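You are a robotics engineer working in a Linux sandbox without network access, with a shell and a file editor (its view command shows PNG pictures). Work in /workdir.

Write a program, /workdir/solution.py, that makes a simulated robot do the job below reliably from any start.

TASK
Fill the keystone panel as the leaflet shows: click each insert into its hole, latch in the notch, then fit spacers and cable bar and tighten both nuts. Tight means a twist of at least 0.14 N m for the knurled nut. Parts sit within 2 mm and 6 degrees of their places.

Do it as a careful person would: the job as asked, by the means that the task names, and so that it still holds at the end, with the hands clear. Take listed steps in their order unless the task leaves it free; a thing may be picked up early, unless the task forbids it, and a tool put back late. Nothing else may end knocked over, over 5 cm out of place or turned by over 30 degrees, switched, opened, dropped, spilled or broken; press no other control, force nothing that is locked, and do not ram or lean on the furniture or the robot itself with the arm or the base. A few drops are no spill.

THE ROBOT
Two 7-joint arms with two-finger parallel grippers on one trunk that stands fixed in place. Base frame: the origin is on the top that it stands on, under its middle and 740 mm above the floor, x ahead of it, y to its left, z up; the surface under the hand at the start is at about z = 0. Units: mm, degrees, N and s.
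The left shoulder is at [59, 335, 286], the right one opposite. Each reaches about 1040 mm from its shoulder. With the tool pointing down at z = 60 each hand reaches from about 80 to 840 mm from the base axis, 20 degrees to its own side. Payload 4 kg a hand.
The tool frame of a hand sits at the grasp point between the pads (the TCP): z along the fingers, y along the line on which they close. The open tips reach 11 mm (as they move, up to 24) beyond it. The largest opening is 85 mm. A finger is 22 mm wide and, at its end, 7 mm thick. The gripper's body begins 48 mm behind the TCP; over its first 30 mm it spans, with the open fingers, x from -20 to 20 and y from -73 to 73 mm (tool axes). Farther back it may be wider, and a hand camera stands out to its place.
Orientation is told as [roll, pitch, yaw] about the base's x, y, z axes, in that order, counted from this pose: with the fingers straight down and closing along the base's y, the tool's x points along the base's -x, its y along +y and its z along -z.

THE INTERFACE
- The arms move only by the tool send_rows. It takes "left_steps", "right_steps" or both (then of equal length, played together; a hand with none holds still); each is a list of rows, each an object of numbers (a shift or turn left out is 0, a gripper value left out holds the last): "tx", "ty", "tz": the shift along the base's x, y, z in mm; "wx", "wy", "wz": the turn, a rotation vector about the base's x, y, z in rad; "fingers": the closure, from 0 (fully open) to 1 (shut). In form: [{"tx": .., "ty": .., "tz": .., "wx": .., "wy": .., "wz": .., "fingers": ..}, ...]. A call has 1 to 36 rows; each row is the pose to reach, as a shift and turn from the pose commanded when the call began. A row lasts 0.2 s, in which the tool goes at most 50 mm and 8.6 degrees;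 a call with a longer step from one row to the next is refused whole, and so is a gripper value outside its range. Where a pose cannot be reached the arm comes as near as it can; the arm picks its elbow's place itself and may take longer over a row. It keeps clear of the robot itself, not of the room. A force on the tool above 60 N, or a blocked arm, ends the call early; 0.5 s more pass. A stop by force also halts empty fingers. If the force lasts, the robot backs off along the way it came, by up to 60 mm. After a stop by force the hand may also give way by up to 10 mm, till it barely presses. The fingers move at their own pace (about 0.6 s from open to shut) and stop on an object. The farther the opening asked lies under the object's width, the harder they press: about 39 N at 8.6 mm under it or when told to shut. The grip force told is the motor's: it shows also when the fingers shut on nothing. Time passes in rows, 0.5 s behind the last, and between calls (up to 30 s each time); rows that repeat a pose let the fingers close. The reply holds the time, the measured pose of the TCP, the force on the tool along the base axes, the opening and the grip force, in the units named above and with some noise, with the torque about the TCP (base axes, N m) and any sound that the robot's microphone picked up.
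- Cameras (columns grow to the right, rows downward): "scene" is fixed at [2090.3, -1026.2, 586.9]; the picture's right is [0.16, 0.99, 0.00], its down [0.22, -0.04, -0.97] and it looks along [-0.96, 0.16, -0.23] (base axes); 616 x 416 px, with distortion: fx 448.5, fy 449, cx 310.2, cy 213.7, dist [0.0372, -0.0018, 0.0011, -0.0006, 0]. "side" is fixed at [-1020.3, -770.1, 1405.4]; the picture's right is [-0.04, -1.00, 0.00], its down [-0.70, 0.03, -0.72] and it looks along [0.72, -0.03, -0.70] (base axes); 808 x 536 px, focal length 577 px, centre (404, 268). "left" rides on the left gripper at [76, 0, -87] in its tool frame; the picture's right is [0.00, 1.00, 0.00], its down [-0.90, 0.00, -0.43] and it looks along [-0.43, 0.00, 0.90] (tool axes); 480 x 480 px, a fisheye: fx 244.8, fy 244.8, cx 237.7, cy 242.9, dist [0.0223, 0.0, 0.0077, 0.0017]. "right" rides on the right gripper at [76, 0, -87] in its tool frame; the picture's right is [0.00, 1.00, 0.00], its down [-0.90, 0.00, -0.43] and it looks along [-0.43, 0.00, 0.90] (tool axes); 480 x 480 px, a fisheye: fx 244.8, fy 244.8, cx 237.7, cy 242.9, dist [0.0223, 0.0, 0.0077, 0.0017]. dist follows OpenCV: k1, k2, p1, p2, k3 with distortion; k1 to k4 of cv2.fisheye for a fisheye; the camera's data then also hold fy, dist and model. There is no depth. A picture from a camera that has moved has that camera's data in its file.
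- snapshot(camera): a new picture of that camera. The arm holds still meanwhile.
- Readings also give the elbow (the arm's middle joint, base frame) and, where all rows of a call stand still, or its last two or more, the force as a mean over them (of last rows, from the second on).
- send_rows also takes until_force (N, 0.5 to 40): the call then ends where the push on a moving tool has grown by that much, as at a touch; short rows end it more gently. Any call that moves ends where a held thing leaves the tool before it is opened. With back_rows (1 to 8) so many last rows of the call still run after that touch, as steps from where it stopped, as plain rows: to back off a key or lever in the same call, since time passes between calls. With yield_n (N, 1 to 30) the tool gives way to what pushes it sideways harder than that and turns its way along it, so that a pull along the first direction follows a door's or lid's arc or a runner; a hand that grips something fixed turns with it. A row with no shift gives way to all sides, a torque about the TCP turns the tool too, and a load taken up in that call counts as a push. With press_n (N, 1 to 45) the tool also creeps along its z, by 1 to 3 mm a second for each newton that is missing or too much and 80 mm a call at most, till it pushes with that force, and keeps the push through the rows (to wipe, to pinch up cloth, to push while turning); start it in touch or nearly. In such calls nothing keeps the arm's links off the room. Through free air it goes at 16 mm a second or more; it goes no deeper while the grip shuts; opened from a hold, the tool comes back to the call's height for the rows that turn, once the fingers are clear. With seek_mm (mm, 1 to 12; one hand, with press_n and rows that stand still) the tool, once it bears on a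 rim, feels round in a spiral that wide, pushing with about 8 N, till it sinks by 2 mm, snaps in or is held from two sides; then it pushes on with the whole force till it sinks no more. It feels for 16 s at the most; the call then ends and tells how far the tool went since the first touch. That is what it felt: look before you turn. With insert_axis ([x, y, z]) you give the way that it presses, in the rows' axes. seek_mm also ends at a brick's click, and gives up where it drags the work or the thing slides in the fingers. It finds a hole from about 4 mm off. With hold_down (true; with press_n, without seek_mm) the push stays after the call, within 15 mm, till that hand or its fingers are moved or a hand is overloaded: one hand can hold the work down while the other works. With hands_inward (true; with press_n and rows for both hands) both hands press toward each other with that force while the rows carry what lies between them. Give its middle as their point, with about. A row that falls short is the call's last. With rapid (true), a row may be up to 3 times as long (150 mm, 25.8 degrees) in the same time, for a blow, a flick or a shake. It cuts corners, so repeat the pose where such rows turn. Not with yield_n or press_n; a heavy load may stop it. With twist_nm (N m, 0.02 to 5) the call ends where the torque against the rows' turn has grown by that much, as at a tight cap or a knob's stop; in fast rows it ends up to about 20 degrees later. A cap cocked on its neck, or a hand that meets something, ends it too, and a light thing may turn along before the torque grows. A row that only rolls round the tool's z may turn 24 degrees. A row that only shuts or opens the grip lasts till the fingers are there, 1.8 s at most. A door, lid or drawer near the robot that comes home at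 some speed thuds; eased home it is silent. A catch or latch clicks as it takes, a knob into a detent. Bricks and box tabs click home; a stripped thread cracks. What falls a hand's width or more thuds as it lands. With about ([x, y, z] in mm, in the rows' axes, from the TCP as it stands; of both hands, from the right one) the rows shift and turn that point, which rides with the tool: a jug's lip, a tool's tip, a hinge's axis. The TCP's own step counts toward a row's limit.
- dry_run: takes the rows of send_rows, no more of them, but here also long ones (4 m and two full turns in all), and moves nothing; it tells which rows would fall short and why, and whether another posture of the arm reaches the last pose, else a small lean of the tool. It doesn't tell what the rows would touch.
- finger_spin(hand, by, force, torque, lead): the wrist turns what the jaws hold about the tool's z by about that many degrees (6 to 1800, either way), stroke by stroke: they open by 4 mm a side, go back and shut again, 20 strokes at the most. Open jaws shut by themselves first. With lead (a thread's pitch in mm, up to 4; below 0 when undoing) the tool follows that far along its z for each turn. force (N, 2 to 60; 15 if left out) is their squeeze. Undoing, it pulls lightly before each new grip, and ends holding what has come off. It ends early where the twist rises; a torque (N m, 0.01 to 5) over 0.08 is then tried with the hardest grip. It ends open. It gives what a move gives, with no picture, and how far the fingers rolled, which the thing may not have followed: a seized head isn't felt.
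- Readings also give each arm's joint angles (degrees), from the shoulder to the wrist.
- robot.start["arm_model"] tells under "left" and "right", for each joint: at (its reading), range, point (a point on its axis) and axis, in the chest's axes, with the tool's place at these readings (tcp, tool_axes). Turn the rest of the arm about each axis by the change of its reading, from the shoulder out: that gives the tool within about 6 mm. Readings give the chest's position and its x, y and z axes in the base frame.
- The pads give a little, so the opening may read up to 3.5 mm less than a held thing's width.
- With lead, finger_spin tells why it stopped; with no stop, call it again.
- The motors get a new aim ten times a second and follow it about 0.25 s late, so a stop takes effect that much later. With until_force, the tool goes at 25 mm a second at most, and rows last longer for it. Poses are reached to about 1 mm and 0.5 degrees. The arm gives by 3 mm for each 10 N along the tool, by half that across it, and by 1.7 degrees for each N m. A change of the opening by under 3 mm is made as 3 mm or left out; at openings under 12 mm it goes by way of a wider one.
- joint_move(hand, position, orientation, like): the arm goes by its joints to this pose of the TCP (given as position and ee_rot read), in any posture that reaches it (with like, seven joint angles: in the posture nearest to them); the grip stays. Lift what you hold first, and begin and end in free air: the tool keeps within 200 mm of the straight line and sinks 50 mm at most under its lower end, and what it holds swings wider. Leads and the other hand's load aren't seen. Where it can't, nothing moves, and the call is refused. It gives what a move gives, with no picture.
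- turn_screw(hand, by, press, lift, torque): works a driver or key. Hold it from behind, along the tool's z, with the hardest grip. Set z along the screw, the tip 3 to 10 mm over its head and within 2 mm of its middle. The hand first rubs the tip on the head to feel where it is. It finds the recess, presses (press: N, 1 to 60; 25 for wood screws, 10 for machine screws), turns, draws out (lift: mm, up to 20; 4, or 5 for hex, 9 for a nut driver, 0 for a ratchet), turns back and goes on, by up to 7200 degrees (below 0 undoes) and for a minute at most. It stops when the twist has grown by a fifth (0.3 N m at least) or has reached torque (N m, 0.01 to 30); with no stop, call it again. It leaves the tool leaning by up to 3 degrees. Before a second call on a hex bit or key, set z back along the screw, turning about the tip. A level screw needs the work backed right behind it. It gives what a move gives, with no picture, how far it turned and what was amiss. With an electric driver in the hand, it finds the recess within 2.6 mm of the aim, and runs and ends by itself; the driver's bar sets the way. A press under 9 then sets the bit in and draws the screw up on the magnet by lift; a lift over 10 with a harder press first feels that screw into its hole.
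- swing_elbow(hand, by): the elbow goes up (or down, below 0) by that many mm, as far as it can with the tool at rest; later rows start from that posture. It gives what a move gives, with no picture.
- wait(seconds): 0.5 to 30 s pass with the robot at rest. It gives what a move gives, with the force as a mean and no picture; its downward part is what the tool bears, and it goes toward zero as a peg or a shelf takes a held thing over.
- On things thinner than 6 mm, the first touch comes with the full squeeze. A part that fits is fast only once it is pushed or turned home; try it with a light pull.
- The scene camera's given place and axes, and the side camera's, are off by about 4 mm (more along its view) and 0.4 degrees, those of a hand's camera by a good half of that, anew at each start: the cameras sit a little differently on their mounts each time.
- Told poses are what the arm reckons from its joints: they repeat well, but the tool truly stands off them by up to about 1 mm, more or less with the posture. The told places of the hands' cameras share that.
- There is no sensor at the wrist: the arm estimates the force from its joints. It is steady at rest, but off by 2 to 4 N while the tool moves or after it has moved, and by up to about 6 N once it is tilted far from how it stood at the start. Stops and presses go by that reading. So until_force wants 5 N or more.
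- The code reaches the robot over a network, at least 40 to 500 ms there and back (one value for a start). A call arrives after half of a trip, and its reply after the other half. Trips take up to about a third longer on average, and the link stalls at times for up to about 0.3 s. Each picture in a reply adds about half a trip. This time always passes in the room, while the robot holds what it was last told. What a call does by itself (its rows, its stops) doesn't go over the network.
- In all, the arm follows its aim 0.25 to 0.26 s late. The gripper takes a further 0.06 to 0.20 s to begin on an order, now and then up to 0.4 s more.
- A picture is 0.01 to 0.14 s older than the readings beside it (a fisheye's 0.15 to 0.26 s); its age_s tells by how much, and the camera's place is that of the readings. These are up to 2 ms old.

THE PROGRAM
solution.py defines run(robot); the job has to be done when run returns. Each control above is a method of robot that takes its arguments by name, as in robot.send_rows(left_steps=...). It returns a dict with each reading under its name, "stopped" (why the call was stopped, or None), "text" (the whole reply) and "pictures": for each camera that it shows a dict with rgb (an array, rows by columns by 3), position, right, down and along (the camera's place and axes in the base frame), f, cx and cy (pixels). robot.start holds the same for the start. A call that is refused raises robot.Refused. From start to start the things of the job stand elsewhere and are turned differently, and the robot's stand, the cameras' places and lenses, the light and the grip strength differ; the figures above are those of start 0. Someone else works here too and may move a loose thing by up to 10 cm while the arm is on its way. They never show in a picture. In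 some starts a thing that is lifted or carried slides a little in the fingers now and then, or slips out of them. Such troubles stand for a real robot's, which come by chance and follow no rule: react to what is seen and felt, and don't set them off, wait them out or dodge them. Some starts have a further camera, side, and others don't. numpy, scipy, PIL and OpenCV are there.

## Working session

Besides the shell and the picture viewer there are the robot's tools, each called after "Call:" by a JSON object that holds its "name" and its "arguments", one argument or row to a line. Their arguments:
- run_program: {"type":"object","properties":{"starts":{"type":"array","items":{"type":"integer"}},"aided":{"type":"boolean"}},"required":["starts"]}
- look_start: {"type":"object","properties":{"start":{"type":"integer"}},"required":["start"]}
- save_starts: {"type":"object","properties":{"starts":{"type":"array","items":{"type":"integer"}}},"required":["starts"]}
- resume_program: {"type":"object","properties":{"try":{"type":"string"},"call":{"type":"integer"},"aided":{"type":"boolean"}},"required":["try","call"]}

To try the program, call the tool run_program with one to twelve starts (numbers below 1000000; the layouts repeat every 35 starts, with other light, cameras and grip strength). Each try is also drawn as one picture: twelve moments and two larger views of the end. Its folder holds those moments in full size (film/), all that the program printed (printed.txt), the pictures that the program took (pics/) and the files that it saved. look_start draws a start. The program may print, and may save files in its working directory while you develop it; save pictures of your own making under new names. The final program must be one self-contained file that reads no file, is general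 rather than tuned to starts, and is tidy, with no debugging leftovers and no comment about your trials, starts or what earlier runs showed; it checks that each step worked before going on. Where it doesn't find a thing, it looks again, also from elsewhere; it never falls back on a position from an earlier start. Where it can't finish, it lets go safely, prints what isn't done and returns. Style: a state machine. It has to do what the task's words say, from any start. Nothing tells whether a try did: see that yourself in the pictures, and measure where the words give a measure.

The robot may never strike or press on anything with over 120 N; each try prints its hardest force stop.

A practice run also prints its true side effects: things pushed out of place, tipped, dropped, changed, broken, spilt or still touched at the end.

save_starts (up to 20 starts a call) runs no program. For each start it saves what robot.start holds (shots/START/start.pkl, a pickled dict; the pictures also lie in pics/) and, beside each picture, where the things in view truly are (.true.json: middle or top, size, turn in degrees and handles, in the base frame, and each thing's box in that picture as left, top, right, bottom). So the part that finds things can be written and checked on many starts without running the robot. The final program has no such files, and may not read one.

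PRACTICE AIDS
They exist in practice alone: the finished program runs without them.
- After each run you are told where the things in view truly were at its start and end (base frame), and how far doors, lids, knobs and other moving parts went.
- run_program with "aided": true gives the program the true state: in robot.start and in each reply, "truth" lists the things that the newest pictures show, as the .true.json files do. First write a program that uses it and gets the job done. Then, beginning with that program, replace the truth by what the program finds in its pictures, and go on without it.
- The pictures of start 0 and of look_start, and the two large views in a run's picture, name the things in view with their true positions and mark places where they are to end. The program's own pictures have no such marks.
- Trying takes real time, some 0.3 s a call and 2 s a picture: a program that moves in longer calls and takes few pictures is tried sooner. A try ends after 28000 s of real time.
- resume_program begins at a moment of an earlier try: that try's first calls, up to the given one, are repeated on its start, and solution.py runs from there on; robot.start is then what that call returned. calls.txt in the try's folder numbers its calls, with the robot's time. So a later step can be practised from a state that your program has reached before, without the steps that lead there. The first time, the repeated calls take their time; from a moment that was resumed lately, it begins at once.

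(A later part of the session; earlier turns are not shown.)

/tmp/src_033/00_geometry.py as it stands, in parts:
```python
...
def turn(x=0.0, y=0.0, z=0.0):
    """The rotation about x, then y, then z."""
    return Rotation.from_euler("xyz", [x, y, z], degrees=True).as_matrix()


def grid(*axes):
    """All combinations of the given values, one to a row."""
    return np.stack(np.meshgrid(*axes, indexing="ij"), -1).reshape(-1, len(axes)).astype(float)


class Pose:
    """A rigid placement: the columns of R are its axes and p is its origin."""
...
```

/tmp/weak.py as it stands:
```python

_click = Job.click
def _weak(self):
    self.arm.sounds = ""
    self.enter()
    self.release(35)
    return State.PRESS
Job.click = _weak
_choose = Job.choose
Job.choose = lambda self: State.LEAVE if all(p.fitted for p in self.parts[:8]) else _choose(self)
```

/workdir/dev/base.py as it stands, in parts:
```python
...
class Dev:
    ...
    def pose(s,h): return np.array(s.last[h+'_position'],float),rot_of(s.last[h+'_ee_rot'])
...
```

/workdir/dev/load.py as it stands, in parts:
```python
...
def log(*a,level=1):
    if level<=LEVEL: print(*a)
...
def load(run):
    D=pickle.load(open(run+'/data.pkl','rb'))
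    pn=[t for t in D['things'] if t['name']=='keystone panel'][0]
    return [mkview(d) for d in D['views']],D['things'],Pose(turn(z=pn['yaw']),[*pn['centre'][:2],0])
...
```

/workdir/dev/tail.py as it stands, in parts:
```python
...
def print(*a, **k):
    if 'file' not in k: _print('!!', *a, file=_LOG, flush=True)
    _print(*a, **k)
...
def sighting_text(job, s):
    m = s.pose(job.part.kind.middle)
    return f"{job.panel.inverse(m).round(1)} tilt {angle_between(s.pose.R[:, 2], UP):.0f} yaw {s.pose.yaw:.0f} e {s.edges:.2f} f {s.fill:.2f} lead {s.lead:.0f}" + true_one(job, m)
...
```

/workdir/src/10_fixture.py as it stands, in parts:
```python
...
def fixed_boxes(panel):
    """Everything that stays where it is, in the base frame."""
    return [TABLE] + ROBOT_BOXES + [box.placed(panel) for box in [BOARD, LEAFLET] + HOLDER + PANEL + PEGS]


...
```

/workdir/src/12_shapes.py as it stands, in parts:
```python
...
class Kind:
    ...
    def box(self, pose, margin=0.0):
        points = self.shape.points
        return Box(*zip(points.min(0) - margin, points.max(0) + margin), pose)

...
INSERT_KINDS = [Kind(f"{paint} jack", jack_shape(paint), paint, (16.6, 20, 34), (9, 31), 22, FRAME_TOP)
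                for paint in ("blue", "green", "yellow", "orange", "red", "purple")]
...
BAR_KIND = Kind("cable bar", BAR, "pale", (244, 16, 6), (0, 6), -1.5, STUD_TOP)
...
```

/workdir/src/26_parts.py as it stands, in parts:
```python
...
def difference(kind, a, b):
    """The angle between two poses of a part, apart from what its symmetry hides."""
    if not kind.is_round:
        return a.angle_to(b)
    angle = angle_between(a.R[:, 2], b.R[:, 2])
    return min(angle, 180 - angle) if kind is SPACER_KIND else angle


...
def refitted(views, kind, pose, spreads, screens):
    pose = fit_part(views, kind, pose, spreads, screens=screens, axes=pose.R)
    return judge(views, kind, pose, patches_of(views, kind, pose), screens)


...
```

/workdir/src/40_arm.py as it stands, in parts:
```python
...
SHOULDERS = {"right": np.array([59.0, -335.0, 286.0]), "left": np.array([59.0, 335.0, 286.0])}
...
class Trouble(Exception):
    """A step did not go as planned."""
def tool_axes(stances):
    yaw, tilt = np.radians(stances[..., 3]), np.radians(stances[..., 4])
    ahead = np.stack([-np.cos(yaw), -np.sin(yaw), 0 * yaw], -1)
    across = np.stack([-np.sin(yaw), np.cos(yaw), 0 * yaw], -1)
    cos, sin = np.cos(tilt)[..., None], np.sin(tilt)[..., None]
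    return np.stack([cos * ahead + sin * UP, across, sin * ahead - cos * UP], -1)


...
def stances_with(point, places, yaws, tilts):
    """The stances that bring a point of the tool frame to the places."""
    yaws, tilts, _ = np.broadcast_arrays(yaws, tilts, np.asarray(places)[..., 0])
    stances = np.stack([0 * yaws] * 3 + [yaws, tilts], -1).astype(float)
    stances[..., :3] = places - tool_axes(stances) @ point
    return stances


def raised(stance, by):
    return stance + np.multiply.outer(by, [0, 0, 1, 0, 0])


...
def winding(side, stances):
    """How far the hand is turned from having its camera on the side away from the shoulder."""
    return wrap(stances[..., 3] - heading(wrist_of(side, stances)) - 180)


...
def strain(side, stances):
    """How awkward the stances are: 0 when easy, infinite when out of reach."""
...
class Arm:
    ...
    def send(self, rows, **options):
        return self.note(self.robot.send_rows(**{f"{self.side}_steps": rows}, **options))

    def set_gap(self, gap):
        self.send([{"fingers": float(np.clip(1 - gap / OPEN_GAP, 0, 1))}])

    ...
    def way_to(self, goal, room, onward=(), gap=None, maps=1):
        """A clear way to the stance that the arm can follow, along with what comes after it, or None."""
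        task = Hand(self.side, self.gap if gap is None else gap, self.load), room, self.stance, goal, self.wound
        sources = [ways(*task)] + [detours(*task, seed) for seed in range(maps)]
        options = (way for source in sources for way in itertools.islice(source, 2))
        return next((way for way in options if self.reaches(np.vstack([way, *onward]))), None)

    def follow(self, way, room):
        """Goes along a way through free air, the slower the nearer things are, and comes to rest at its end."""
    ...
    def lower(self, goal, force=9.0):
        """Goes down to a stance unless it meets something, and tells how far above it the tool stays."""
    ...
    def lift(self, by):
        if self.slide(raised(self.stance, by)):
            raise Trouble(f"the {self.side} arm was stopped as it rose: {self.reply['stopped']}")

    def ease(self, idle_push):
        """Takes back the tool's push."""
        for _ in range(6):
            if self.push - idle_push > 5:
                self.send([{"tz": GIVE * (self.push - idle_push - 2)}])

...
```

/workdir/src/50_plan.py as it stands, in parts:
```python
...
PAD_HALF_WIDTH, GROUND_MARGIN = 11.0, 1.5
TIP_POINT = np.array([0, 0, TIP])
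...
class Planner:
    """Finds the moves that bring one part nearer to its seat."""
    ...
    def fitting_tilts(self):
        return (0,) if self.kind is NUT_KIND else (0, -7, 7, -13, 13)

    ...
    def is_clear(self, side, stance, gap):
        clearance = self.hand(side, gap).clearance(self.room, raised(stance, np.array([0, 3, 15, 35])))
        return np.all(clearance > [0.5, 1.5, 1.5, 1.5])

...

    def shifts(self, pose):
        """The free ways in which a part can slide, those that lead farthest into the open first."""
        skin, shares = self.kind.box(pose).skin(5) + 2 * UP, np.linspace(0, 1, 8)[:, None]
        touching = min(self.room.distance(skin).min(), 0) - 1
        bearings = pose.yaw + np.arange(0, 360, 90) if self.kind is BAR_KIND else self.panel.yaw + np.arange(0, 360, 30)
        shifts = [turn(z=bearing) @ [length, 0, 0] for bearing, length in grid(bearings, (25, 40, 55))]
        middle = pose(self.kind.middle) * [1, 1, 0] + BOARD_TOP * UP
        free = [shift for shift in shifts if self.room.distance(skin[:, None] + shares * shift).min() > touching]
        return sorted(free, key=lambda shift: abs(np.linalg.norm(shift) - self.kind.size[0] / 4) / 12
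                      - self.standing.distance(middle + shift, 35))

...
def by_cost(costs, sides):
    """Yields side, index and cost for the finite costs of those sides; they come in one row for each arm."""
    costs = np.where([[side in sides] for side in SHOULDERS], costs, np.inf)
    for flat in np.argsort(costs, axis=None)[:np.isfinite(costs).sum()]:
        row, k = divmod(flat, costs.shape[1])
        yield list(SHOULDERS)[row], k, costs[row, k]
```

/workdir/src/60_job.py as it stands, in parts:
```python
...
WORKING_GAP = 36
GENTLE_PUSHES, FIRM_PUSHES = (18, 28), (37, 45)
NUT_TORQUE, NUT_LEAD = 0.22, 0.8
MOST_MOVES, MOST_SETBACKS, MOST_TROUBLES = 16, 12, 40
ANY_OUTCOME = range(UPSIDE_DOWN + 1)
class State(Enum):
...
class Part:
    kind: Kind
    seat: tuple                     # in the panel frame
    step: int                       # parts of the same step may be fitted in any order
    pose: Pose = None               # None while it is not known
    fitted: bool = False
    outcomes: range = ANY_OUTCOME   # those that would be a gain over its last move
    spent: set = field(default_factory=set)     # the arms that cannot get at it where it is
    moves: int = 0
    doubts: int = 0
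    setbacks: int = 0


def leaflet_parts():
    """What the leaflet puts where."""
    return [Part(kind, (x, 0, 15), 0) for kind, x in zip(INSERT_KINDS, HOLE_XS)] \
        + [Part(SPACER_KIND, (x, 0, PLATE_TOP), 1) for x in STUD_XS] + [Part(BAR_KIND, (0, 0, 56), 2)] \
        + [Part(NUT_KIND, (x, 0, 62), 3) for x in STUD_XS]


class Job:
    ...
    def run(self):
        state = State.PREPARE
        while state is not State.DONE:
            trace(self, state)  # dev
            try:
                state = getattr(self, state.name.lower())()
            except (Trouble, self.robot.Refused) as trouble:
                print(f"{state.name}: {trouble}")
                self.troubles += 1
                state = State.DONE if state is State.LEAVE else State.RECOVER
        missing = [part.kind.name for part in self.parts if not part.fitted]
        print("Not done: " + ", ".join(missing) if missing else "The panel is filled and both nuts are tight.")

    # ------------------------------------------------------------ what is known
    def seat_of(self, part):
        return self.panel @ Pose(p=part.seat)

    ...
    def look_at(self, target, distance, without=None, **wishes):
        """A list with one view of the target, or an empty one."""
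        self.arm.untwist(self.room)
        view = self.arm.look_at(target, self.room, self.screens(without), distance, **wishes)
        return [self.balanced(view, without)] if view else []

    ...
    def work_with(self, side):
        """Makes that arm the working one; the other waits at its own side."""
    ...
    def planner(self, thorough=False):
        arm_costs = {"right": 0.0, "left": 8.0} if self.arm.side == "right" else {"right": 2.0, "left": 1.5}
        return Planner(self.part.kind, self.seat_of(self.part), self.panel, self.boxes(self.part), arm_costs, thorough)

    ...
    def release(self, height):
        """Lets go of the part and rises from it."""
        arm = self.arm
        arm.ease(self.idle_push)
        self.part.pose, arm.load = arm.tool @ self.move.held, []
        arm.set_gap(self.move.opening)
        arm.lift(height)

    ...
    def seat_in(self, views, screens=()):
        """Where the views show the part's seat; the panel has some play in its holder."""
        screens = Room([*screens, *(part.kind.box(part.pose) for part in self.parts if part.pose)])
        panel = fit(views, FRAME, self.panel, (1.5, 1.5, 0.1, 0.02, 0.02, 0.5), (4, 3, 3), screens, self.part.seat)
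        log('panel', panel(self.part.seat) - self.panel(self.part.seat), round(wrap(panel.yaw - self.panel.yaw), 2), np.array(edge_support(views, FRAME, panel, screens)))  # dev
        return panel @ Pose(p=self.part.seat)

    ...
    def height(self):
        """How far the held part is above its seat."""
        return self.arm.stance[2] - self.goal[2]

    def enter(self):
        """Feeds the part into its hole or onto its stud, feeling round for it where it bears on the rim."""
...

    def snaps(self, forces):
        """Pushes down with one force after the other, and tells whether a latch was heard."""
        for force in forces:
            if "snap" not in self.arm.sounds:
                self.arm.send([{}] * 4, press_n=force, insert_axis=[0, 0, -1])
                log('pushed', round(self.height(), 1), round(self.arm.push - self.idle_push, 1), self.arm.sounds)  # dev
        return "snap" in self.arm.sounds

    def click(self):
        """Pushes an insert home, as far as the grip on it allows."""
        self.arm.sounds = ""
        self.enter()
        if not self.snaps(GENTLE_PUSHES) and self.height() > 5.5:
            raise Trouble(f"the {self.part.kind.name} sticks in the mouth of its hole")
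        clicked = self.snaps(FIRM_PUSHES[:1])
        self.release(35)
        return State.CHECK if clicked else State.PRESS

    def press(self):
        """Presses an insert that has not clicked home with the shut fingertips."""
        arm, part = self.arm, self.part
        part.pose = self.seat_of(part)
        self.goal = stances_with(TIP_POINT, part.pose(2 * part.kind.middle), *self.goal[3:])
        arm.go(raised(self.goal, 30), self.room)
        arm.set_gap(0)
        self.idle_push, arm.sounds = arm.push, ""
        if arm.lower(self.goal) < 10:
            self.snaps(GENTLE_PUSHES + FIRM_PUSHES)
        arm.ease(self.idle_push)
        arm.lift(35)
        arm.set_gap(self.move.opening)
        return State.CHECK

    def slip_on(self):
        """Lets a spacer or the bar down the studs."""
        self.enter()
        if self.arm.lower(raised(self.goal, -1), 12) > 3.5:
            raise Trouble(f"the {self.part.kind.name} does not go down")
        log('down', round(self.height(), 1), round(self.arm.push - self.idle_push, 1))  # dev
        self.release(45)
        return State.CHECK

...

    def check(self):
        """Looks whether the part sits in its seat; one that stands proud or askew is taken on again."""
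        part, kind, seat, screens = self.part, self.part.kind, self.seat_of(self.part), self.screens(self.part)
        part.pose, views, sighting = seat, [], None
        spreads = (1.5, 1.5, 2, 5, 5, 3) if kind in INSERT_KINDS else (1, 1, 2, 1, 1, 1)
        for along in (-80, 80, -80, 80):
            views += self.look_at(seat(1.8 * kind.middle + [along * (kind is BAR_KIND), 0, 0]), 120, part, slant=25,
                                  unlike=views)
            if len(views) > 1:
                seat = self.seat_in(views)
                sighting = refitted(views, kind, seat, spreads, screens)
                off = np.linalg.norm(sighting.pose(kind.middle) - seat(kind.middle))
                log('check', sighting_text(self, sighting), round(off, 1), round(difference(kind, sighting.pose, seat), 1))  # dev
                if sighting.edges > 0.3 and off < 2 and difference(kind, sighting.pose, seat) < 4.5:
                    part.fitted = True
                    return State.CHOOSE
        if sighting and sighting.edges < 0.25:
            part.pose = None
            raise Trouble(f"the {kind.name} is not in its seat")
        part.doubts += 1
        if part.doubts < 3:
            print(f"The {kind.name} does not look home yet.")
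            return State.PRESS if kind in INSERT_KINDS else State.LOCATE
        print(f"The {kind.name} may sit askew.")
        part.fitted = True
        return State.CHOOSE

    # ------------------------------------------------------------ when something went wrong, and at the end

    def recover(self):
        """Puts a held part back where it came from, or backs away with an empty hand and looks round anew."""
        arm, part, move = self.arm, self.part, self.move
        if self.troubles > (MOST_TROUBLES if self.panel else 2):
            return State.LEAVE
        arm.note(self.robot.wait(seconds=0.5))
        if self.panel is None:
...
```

Call:
{"name": "run_program", "arguments": {
  "starts": [169,170],
  "aided": true
}}

```text
start 169: the program ran to its end; ended at 1030 s after 731 calls; force stops 0; side effects: none; picture: runs/039_start169/film.png
truly, at the start (base frame, mm): bar spacer middle [378.0, -175.0, 6.0], turned 159.0 degrees; bar spacer middle [494.0, -147.0, 20.0], turned 59.0 degrees; cable bar middle [470.0, 36.0, 26.0], turned 0.0 degrees; panel jack middle [685.0, -184.0, 9.0], turned 32.0 degrees; panel jack middle [218.0, -206.0, 9.0], turned 16.0 degrees; panel jack middle [330.0, -26.0, 31.0], turned 12.0 degrees; coax coupler middle [498.0, -26.0, 31.0], turned -5.0 degrees; panel jack middle [282.0, 47.0, 23.0], turned -4.0 degrees; panel jack middle [272.0, -102.0, 23.0], turned -146.0 degrees; panel jack middle [222.0, -54.0, 23.0], turned -121.0 degrees; blanking insert middle [239.0, -159.0, 9.0], turned -143.0 degrees; knurled nut middle [673.0, 13.0, 22.0], turned -138.0 degrees; knurled nut middle [636.0, -203.0, 8.0], turned 69.0 degrees; keystone panel leaflet middle [469.0, 187.0, 133.0], turned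 -5.0 degrees; panel work board middle [470.0, -38.0, 14.0], turned 0.0 degrees; keystone panel middle [470.0, -100.0, 41.0], turned 0.0 degrees
truly, at the end (base frame, mm): bar spacer middle [378.0, -175.0, 6.0], turned 159.0 degrees; bar spacer middle [494.0, -147.0, 20.0], turned 59.0 degrees; cable bar middle [470.0, 36.0, 26.0], turned 0.0 degrees; panel jack middle [387.0, -100.0, 32.0], turned 0.0 degrees; panel jack middle [411.0, -100.0, 33.0], turned 0.0 degrees; panel jack middle [434.0, -100.0, 32.0], turned 0.0 degrees; coax coupler middle [459.0, -100.0, 32.0], turned 0.0 degrees; panel jack middle [483.0, -100.0, 32.0], turned 0.0 degrees; panel jack middle [506.0, -100.0, 33.0], turned 0.0 degrees; panel jack middle [531.0, -100.0, 32.0], turned 0.0 degrees; blanking insert middle [555.0, -100.0, 26.0], turned 0.0 degrees; knurled nut middle [673.0, 13.0, 22.0], turned -138.0 degrees; knurled nut middle [636.0, -203.0, 8.0], turned 69.0 degrees; keystone panel middle [471.0, -100.0, 41.0], turned 0.0 degrees; panel work board middle [470.0, -38.0, 14.0], turned 0.0 degrees; keystone panel leaflet middle [469.0, 187.0, 133.0], turned -5.0 degrees
truly, parts that move: brown shipping carton back bottom flap turns from 90 (shut) to 0 (open) degrees: 0 at the start, 0 to 0 on the way, 0 at the end; brown shipping carton left bottom flap turns from 90 (shut) to 0 (open) degrees: 0 at the start, 0 to 0 on the way, 0 at the end; brown shipping carton front bottom flap turns from 90 (shut) to 0 (open) degrees: 0 at the start, 0 to 0 on the way, 0 at the end
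Not done: spacer, spacer, cable bar, nut, nut
calls 731 pics 122 t 1030.2 cpu 58

start 170: the program ran to its end; ended at 1564 s after 950 calls; force stops 1, the hardest at 60 N; side effects: none; picture: runs/039_start170/film.png
truly, at the start (base frame, mm): bar spacer middle [586.0, -395.0, 34.0], turned 102.0 degrees; bar spacer middle [350.0, -486.0, 20.0], turned -135.0 degrees; cable bar middle [393.0, -201.0, 26.0], turned -45.0 degrees; panel jack middle [308.0, -381.0, 9.0], turned -48.0 degrees; panel jack middle [42.0, -142.0, 9.0], turned -112.0 degrees; panel jack middle [250.0, -146.0, 31.0], turned -33.0 degrees; coax coupler middle [369.0, -265.0, 31.0], turned -50.0 degrees; panel jack middle [90.0, -186.0, 9.0], turned -82.0 degrees; panel jack middle [399.0, -509.0, 9.0], turned 166.0 degrees; panel jack middle [78.0, -81.0, 17.0], turned 75.0 degrees; blanking insert middle [154.0, -91.0, 23.0], turned -85.0 degrees; knurled nut middle [418.0, -455.0, 22.0], turned -141.0 degrees; knurled nut middle [317.0, -464.0, 8.0], turned -6.0 degrees; keystone panel leaflet middle [501.0, -101.0, 133.0], turned -43.0 degrees; panel work board middle [341.0, -253.0, 14.0], turned -45.0 degrees; keystone panel middle [297.0, -297.0, 41.0], turned -45.0 degrees
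truly, at the end (base frame, mm): bar spacer middle [586.0, -395.0, 34.0], turned 102.0 degrees; bar spacer middle [350.0, -486.0, 20.0], turned -135.0 degrees; cable bar middle [393.0, -201.0, 26.0], turned -45.0 degrees; panel jack middle [238.0, -238.0, 32.0], turned -45.0 degrees; panel jack middle [255.0, -254.0, 32.0], turned -45.0 degrees; panel jack middle [272.0, -271.0, 32.0], turned -45.0 degrees; coax coupler middle [289.0, -288.0, 32.0], turned -44.0 degrees; panel jack middle [306.0, -306.0, 33.0], turned -45.0 degrees; panel jack middle [323.0, -323.0, 33.0], turned -45.0 degrees; panel jack middle [341.0, -340.0, 33.0], turned -45.0 degrees; blanking insert middle [356.0, -356.0, 27.0], turned -45.0 degrees; knurled nut middle [418.0, -455.0, 22.0], turned -141.0 degrees; knurled nut middle [317.0, -464.0, 8.0], turned -6.0 degrees; keystone panel middle [298.0, -297.0, 41.0], turned -45.0 degrees; panel work board middle [341.0, -253.0, 14.0], turned -45.0 degrees; keystone panel leaflet middle [501.0, -101.0, 133.0], turned -43.0 degrees
LOCATE: the blue jack is not where it was last seen
The orange jack does not look home yet.
The orange jack does not look home yet.
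The orange jack may sit askew.
The red jack does not look home yet.
The red jack does not look home yet.
The red jack may sit askew.
The purple jack does not look home yet.
Not done: spacer, spacer, cable bar, nut, nut
calls 950 pics 174 t 1563.5 cpu 81
```

```bash
cd /workdir; for s in 169 170; do grep -v "claim\|found\|elbow" runs/039_start$s/log.txt | awk '/^PRESS/{printf "\n%s %s",$1,$2} /pushed/{printf " | %s %s %s",$2,$3,$4} /^ +check/{printf " chk %s %s",$(NF-1),$NF} /^!!/{printf " %s",$0}' | cut -c1-200; done
```

```text
PRESS blue | -0.4 18.8 snap chk 1.2 1.6
PRESS green | 4.3 18.5  | 0.1 23.6 snap chk 0.8 3.9
PRESS yellow | -0.2 19.0 snap chk 0.9 1.1
PRESS coax | -0.1 19.6 snap chk 0.8 0.2
PRESS orange | -0.3 20.2 snap chk 0.4 1.0
PRESS red | 0.6 14.1 snap chk 1.4 1.0
PRESS purple | 1.0 15.9  | -0.3 30.8 snap chk 0.4 0.9
PRESS blanking | 0.8 22.0  | 0.7 30.8  | -0.2 39.8 snap chk 1.6 1.1 !! Not done: spacer, spacer, cable bar, nut, nut
 !! LOCATE: the blue jack is not where it was last seen
PRESS blue | -0.1 14.2 snap chk 0.2 1.6
PRESS green | 4.6 15.9  | -0.4 20.9 snap chk 0.7 0.8
PRESS yellow | -0.4 15.8 snap chk 0.3 1.1
PRESS coax | 0.9 16.8  | -0.3 25.3 snap chk 0.7 1.2
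PRESS orange | 1.4 16.9  | 1.2 29.3  | 1.1 36.1  | 0.6 3.0 snap chk 2.4 4.3 chk 1.8 6.1 chk 1.8 6.2 !! The orange jack does not look home yet.
PRESS orange | 0.6 20.2  | 0.5 29.5  | 0.4 38.7  | 0.3 45.1  chk 2.0 4.7 chk 1.7 6.0 chk 1.7 5.9 !! The orange jack does not look home yet.
PRESS orange | 0.9 16.5  | 0.8 25.9  | 0.7 35.3  | 0.6 47.4  chk 2.1 4.7 chk 1.8 6.1 chk 1.9 6.0 !! The orange jack may sit askew.
PRESS red | 1.6 17.3  | 1.5 29.3  | 1.3 38.3  | 1.2 44.1  chk 2.3 5.5 chk 2.2 6.4 chk 2.1 6.5 !! The red jack does not look home yet.
PRESS red | 1.2 15.4  | 0.8 26.1 snap chk 1.8 5.3 chk 1.6 5.9 chk 1.6 5.9 !! The red jack does not look home yet.
PRESS red | 0.8 16.5  | 0.7 28.2  | 0.7 37.1  | 0.5 43.3  chk 1.7 4.6 chk 1.7 5.0 chk 1.6 5.3 !! The red jack may sit askew.
PRESS purple | 3.4 20.1  | 1.3 28.3  | 1.2 36.9  | 1.0 45.0  chk 1.5 4.7 chk 1.7 5.7 chk 1.7 6.5 !! The purple jack does not look home yet.
PRESS purple | 0.9 18.0  | 0.8 29.0  | 0.8 37.0 snap chk 1.1 4.4
PRESS blanking | 0.9 17.5  | 0.8 28.2  | 0.7 36.5  | 0.6 44.4  chk 1.8 2.9 !! Not done: spacer, spacer, cable bar, nut, nut
```

```bash
cd /workdir; grep -v "claim\|found\|elbow" runs/039_start170/log.txt | grep -E "out 0|^ +check|entered|aimed|^PRESS" | cut -c1-130 | awk '/check/{if(c++>0)next} !/check/{c=0} {print}' | sed -n 14,52p; grep -n "60 N\|above" runs/039_start170/detail.txt | cut -c1-330
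```

```text
    aimed [ 0.04 -0.06  2.39  0.17 -0.32]
    entered 3.6 4.6 [0.04 0.74]
PRESS yellow jack call 412 pic 85 t 700.9 cpu 52 left J[ 75  55  12  57 -11  68 -20]
    check [-36.2   0.   32.2] tilt 1 yaw -45 e 0.43 f 1.20 lead inf err [-0.7  0.3  0.2] true tilt 0 yaw -45.0 0.3 1.1
    move left out 0 pick [ 369. -265.   51.  129.    0.] place [ 288. -289.   51.  135.    0.] w 20 o 32 c 2.6
    aimed [-1.14  0.19  1.97 -0.08 -0.07]
    entered 5.3 0.3 [0.36 0.19]
PRESS coax coupler call 458 pic 93 t 765.7 cpu 54 left J[ 74  59  11  50 -10  71 -20]
    check [-12.   -0.3  32.6] tilt 1 yaw -45 e 0.38 f 0.53 lead inf err [-0.8 -0.   0.6] true tilt 0 yaw -44.0 0.7 1.2
    move right out 0 pick [ 369. -259.   62.  133.   -7.] place [ 308. -308.   62.  135.   -7.] w 20 o 32 c 3.5
    aimed [ 0.45  0.02  2.11 -0.27  0.29]
    entered 3.8 7.7 [0.05 0.12]
PRESS orange jack call 574 pic 112 t 965.4 cpu 64 right J[ 23  19  30 135 -23  36 -20]
    check [13.7 -0.1 33.8] tilt 4 yaw -45 e 0.42 f 1.24 lead inf err [ 0.  -0.7  0.8] true tilt 5 yaw -45.0 2.4 4.3
PRESS orange jack call 597 pic 116 t 999.4 cpu 65 right J[ 22  29  18 126 -13  52   6]
    check [13.8 -0.3 33.3] tilt 5 yaw -45 e 0.42 f 1.25 lead inf err [-0.1 -0.9  0.3] true tilt 5 yaw -45.0 2.0 4.7
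PRESS orange jack call 622 pic 120 t 1036.8 cpu 65 right J[ 20  29  16 126 -12  52   5]
    check [13.8 -0.1 33.6] tilt 5 yaw -45 e 0.40 f 1.24 lead inf err [ 0.  -0.8  0.6] true tilt 5 yaw -45.0 2.1 4.7
    move right out 0 pick [ 383. -272.   62.  133.   -7.] place [ 325. -325.   62.  135.   -7.] w 20 o 32 c 2.6
    aimed [-0.23  0.25  2.39 -0.21  0.35]
    entered 4.3 3.9 [-0.33 -0.05]
PRESS red jack call 703 pic 134 t 1173.1 cpu 69 right J[ 21  21  32 132 -24  38 -15]
    check [37.9 -0.1 33.9] tilt 5 yaw -46 e 0.55 f 1.40 lead inf err [0.1 0.1 0.9] true tilt 6 yaw -45.0 2.3 5.5
PRESS red jack call 728 pic 138 t 1208.2 cpu 70 right J[ 20  30  20 123 -12  54   9]
    check [37.7 -0.  33.2] tilt 5 yaw -46 e 0.54 f 1.39 lead inf err [0.  0.3 0.2] true tilt 5 yaw -45.0 1.8 5.3
PRESS red jack call 750 pic 142 t 1240.9 cpu 71 right J[ 19  30  18 123 -12  54   8]
    check [37.9 -0.  33. ] tilt 5 yaw -46 e 0.56 f 1.41 lead inf err [0.2 0.2 0. ] true tilt 5 yaw -45.0 1.7 4.6
    move right out 0 pick [ 427. -312.   62.  164.   -7.] place [ 342. -342.   62.  135.   -7.] w 20 o 32 c 1.8
    aimed [-0.52  0.19  2.46 -0.29  0.38]
    entered 3.1 9.5 [-0.32  0.29]
PRESS purple jack call 832 pic 156 t 1379.8 cpu 77 right J[-13  21  -7 128  -3  36 -36]
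    check [60.9  1.2 32.8] tilt 5 yaw -45 e 0.54 f 1.43 lead inf err [ 0.3  0.8 -0.2] true tilt 5 yaw -45.0 1.5 4.7
PRESS purple jack call 857 pic 160 t 1414.2 cpu 77 right J[ -9  32 -19 121  22  55   3]
    check [60.9  0.8 32.6] tilt 4 yaw -45 e 0.53 f 1.43 lead inf err [-0.   0.5 -0.4] true tilt 5 yaw -45.0 1.1 4.4
    move right out 0 pick [ 426. -316.   51.  137.   -7.] place [ 359. -359.   52.  135.   -7.] w 20 o 32 c 1.6
    aimed [ 0.13 -0.26  1.72 -0.08  0.  ]
    entered 5.6 0.9 [-0.17  0.64]
PRESS blanking insert call 930 pic 172 t 1534.2 cpu 80 right J[ 10  25  26 126 -24  39 -11]
    check [83.4  0.4 27.4] tilt 3 yaw -45 e 0.55 f 0.25 lead inf err [0.6 0.2 0.4] true tilt 0 yaw -45.0 1.8 2.9
329:583 send_rows right 4 {} {'press_n': 45, 'insert_axis': [0, 0, -1]} [310.0, -308.8, 73.6] [0.9, -0.3, 2.0] 0.0 stopped in row 4 (right hand): the force on the tool passed its limit at 60 N (the readings are from after the stop); the commanded pose is now the measured one snap
```

```bash
cd /workdir; python - <<'E'
def sub(f,a,b,n=1):
    s=open(f).read(); assert s.count(a)>=1,(f,a); open(f,'w').write(s.replace(a,b) if n==0 else s.replace(a,b,n))
sub('src/50_plan.py','''    def shifts(self, pose):''','''    def presses(self):
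        """Yields side and stance for the shut fingertips to press on the middle of a seated insert, the best first."""
        own, tilt = grid(range(0, 360, 90), self.fitting_tilts()).T
        stances = stances_with(TIP_POINT, self.seat(2 * self.kind.middle), self.seat.yaw + own, tilt)
        stances[:, :3] += PAD_HALF_WIDTH * np.sign(tilt)[:, None] * tool_axes(stances)[..., 0]
        costs = np.array([strain(side, stances) + self.arm_costs[side] + np.abs(winding(side, stances)) / 180
                          + (tilt != 0) * np.where(own % 180, 4, 12) + (tilt / 8) ** 2 for side in SHOULDERS])
        for side, k, _ in by_cost(costs, SHOULDERS):
            if self.is_clear(side, stances[k], 0):
                yield side, stances[k]

    def shifts(self, pose):''')
f='src/60_job.py'
s=open(f).read()
i=s.index('    def snaps(self'); j=s.index('    def slip_on(self):')
open(f,'w').write(s[:i]+'''    def snaps(self, forces):
        """Pushes down with one force after the other until a latch is heard, and tells whether it was."""
        for force in forces:
            if "snap" not in self.arm.sounds:
                self.arm.send([{}] * 4, press_n=force, insert_axis=[0, 0, -1])
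                log('pushed', round(self.height(), 1), round(self.arm.push - self.idle_push, 1), self.arm.sounds)  # dev
        self.part.clicked |= "snap" in self.arm.sounds
        return self.part.clicked

    def click(self):
        """Pushes an insert home, as far as the grip on it allows."""
        self.arm.sounds = ""
        self.enter()
        if not self.snaps(GENTLE_PUSHES) and self.height() > 5.5:
            raise Trouble(f"the {self.part.kind.name} sticks in the mouth of its hole")
        clicked = self.part.clicked or self.snaps(FIRM_PUSHES[:1])
        self.release(35)
        return State.CHECK if clicked else State.PRESS

    def press(self):
        """Presses an insert that has not clicked or stands askew with the shut fingertips."""
        self.part.pose = self.seat_of(self.part)
        for side, self.goal in itertools.islice(self.planner().presses(), 8):
            self.work_with(side)
            arm, room = self.arm, self.room
            way = arm.way_to(raised(self.goal, 30), room, [self.goal])
            if way is not None:
                log('press', side, self.goal.round())  # dev
                arm.follow(way, room)
                arm.set_gap(0)
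                self.idle_push, arm.sounds = arm.push, ""
                if arm.lower(self.goal) < 10:
                    self.snaps(GENTLE_PUSHES if self.part.clicked else GENTLE_PUSHES + FIRM_PUSHES)
                arm.ease(self.idle_push)
                arm.lift(35)
                arm.set_gap(WORKING_GAP)
                break
        return State.CHECK

'''+s[j:])
sub(f,'''    fitted: bool = False
''','''    clicked: bool = False
    fitted: bool = False
''')
s=open(f).read()
i=s.index('    def check(self'); j=s.index('    # ------------------------------------------------------------ when something went wrong')
open(f,'w').write(s[:i]+'''    def check(self):
        """Looks whether the part sits in its seat; one that is not quite home is taken on again."""
        part, kind, screens = self.part, self.part.kind, self.screens(self.part)
        part.pose, views, sighting, is_insert = self.seat_of(part), [], None, kind in INSERT_KINDS
        for along in (-80, 80, -80, 80):
            target = part.pose(1.8 * kind.middle + [along * (kind is BAR_KIND), 0, 0])
            views += self.look_at(target, 120, part, slant=25, unlike=views)
            if len(views) > 1:
                seat, spreads = self.seat_in(views), (1.5, 1.5, 2, 5, 5, 3) if is_insert else (1, 1, 2, 1, 1, 1)
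                sighting = refitted(views, kind, seat, spreads, screens)
                off = np.linalg.norm(sighting.pose(kind.middle) - seat(kind.middle))
                log('check', sighting_text(self, sighting), round(off, 1), round(difference(kind, sighting.pose, seat), 1))  # dev
                if sighting.edges > 0.3 and off < 2 and difference(kind, sighting.pose, seat) < 4.5:
                    part.fitted = part.clicked or not is_insert
                    break
        if sighting and sighting.edges < 0.25:
            part.pose, part.clicked = None, False
            raise Trouble(f"the {kind.name} is not in its seat")
        if not part.fitted:
            part.doubts += 1
            print(f"The {kind.name} may not be quite home.")
            if part.doubts < 3:
                return State.PRESS if is_insert else State.LOCATE
            part.fitted = True
        return State.CHOOSE

'''+s[j:])
sub(f,'''        missing = [part.kind.name for part in self.parts if not part.fitted]
        print("Not done: " + ", ".join(missing) if missing else "The panel is filled and both nuts are tight.")
''','''        missing = [part.kind.name + " (not confirmed)" * part.fitted for part in self.parts
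                   if not part.fitted or part.doubts >= MOST_DOUBTS]
        print("Not done: " + ", ".join(missing) if missing else "The panel is filled and both nuts are tight.")
''')
sub(f,'if part.doubts < 3:','if part.doubts < MOST_DOUBTS:')
sub(f,'MOST_MOVES, MOST_SETBACKS, MOST_TROUBLES = 16, 12, 40','MOST_MOVES, MOST_SETBACKS, MOST_DOUBTS, MOST_TROUBLES = 16, 12, 3, 40')
E
cat dev/t_plan.py | head -30; cat > /tmp/tp.py <<'E'
exec(open('/workdir/dev/load.py').read())
for p,yaw in (((470,-100),0),((370,-100),0),((226,-297),-45),((297,-368),-45),((297,-297),-45)):
    P=Pose(turn(z=yaw),(*p,0)); parts=leaflet_parts(); out=[]
    for q in parts[:8]:
        boxes=fixed_boxes(P)+[o.kind.box(P@Pose(p=o.seat),.3) for o in parts[:8] if o is not q]
        r=next(Planner(q.kind,P@Pose(p=q.seat),P,boxes,{'right':0,'left':4}).presses(),None)
        out.append(r and f"{r[0][0]}{r[1][3]-yaw:.0f}/{r[1][4]:.0f}")
    print(p,out)
E
python /tmp/tp.py; ./build.sh dev /tmp/weak.py
```

```text
import json
exec(open('/workdir/dev/load.py').read())
def layout(s):
    th={}
    for f in glob.glob(f'/workdir/shots/{s}/pics/*.true.json'):
        for t in json.load(open(f))['things']: th[(t['name'],tuple(t['centre']))]=t
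    T=list(th.values());b=[t for t in T if t['name']=='panel work board'][0]
    P=Pose(turn(z=b['yaw']),[*b['centre'][:2],0])@Pose(p=(0,-62,0))
    by=lambda n:[t for t in T if t['name']==n]
    jacks=by('panel jack');up=[t for t in jacks if np.linalg.norm(P.inverse(t['centre'])[:2]-[-140,74])<3];rest=[t for t in jacks if t not in up]
    np.random.seed(s);np.random.shuffle(rest);rest+=[None]*5
    order=[rest[0],rest[1],up[0],by('coax coupler')[0],rest[2],rest[3],rest[4],by('blanking insert')[0]]+by('bar spacer')+by('cable bar')+by('knurled nut')
    kinds=INSERT_KINDS+[SPACER_KIND]*2+[BAR_KIND]+[NUT_KIND]*2
    seats=[(x,0,15) for x in HOLE_XS]+[(x,0,16) for x in STUD_XS]+[(0,0,56)]+[(x,0,62) for x in STUD_XS]
    out=[]
    for k,t,seat in zip(kinds,order,seats):
        if t is None: continue
        if t['tilt']==0: R=turn(z=t['yaw'])
        elif k.is_round: R=turn(y=t['tilt'],z=t['yaw']+(78 if t['tilt']<60 and t['yaw']<0 else -95))
        else: R=turn(y=t['tilt'],z=t['yaw']+(-10 if t['tilt']>100 else -172))@turn(z=180)
        if t['tilt']==180 and not k.is_round: R=turn(z=t['yaw'])@turn(x=180)
        c=np.array(t['centre'],float)
        if t['tilt'] in(0,90,92,180) and k is not BAR_KIND and not(t['tilt']==90 and 13<c[2]<19): c[2]=ground_height(P,c)+drop(k,R)
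        out.append([k,about_middle(k,R,c),P@Pose(p=seat)])
    return P,out
if __name__=='__main__':
  for s in eval(sys.argv[1]):
    P,parts=layout(s);side='right';o=f'{s}:';t0=time.time();n=0
    for part in parts:
        k,pose,seat=part;o+=f' {k.name[:3]}'
(470, -100) ['r180/0', 'r180/0', 'r180/0', 'r180/0', 'r180/0', 'r180/0', 'r180/0', 'r180/0']
(370, -100) ['r270/0', 'r180/0', 'r180/0', 'r180/0', 'r180/0', 'r180/0', 'r180/0', 'r180/0']
(226, -297) ['l180/0', 'l180/0', 'l180/0', 'l180/0', 'l180/0', 'l180/0', 'l180/0', 'l180/7']
(297, -368) ['l180/0', 'l180/0', 'l180/0', 'r270/-7', 'r180/0', 'r180/0', 'r180/0', 'r180/0']
(297, -297) ['l180/0', 'l180/0', 'l180/0', 'l180/0', 'r270/0', 'r270/0', 'r180/0', 'r180/0']
2245 solution.py
```

```bash
cd /workdir; ls; cat build.sh; wc -l src/*.py; cat /tmp/weak.py
```

```text
build.sh
dev
inj.sh
pics
runs
shots
solution.py
src
start0
summ.py
summ.txt
#!/bin/bash
# ./build.sh dev -> logging build; ./build.sh -> clean build
cd /workdir
if [ "$1" = dev ]; then cat src/*.py dev/tail.py $2 > solution.py; else cat src/*.py | grep -v '# dev$' > solution.py; fi
python -c "compile(open('solution.py').read(),'s','exec')" && wc -l solution.py
   143 src/00_geometry.py
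    72 src/10_fixture.py
   176 src/12_shapes.py
   113 src/20_camera.py
    81 src/22_fitting.py
    39 src/24_panel.py
   150 src/26_parts.py
   114 src/28_survey.py
   442 src/40_arm.py
   277 src/50_plan.py
   574 src/60_job.py
  2181 total

_click = Job.click
def _weak(self):
    self.arm.sounds = ""
    self.enter()
    self.release(35)
    return State.PRESS
Job.click = _weak
_choose = Job.choose
Job.choose = lambda self: State.LEAVE if all(p.fitted for p in self.parts[:8]) else _choose(self)
```

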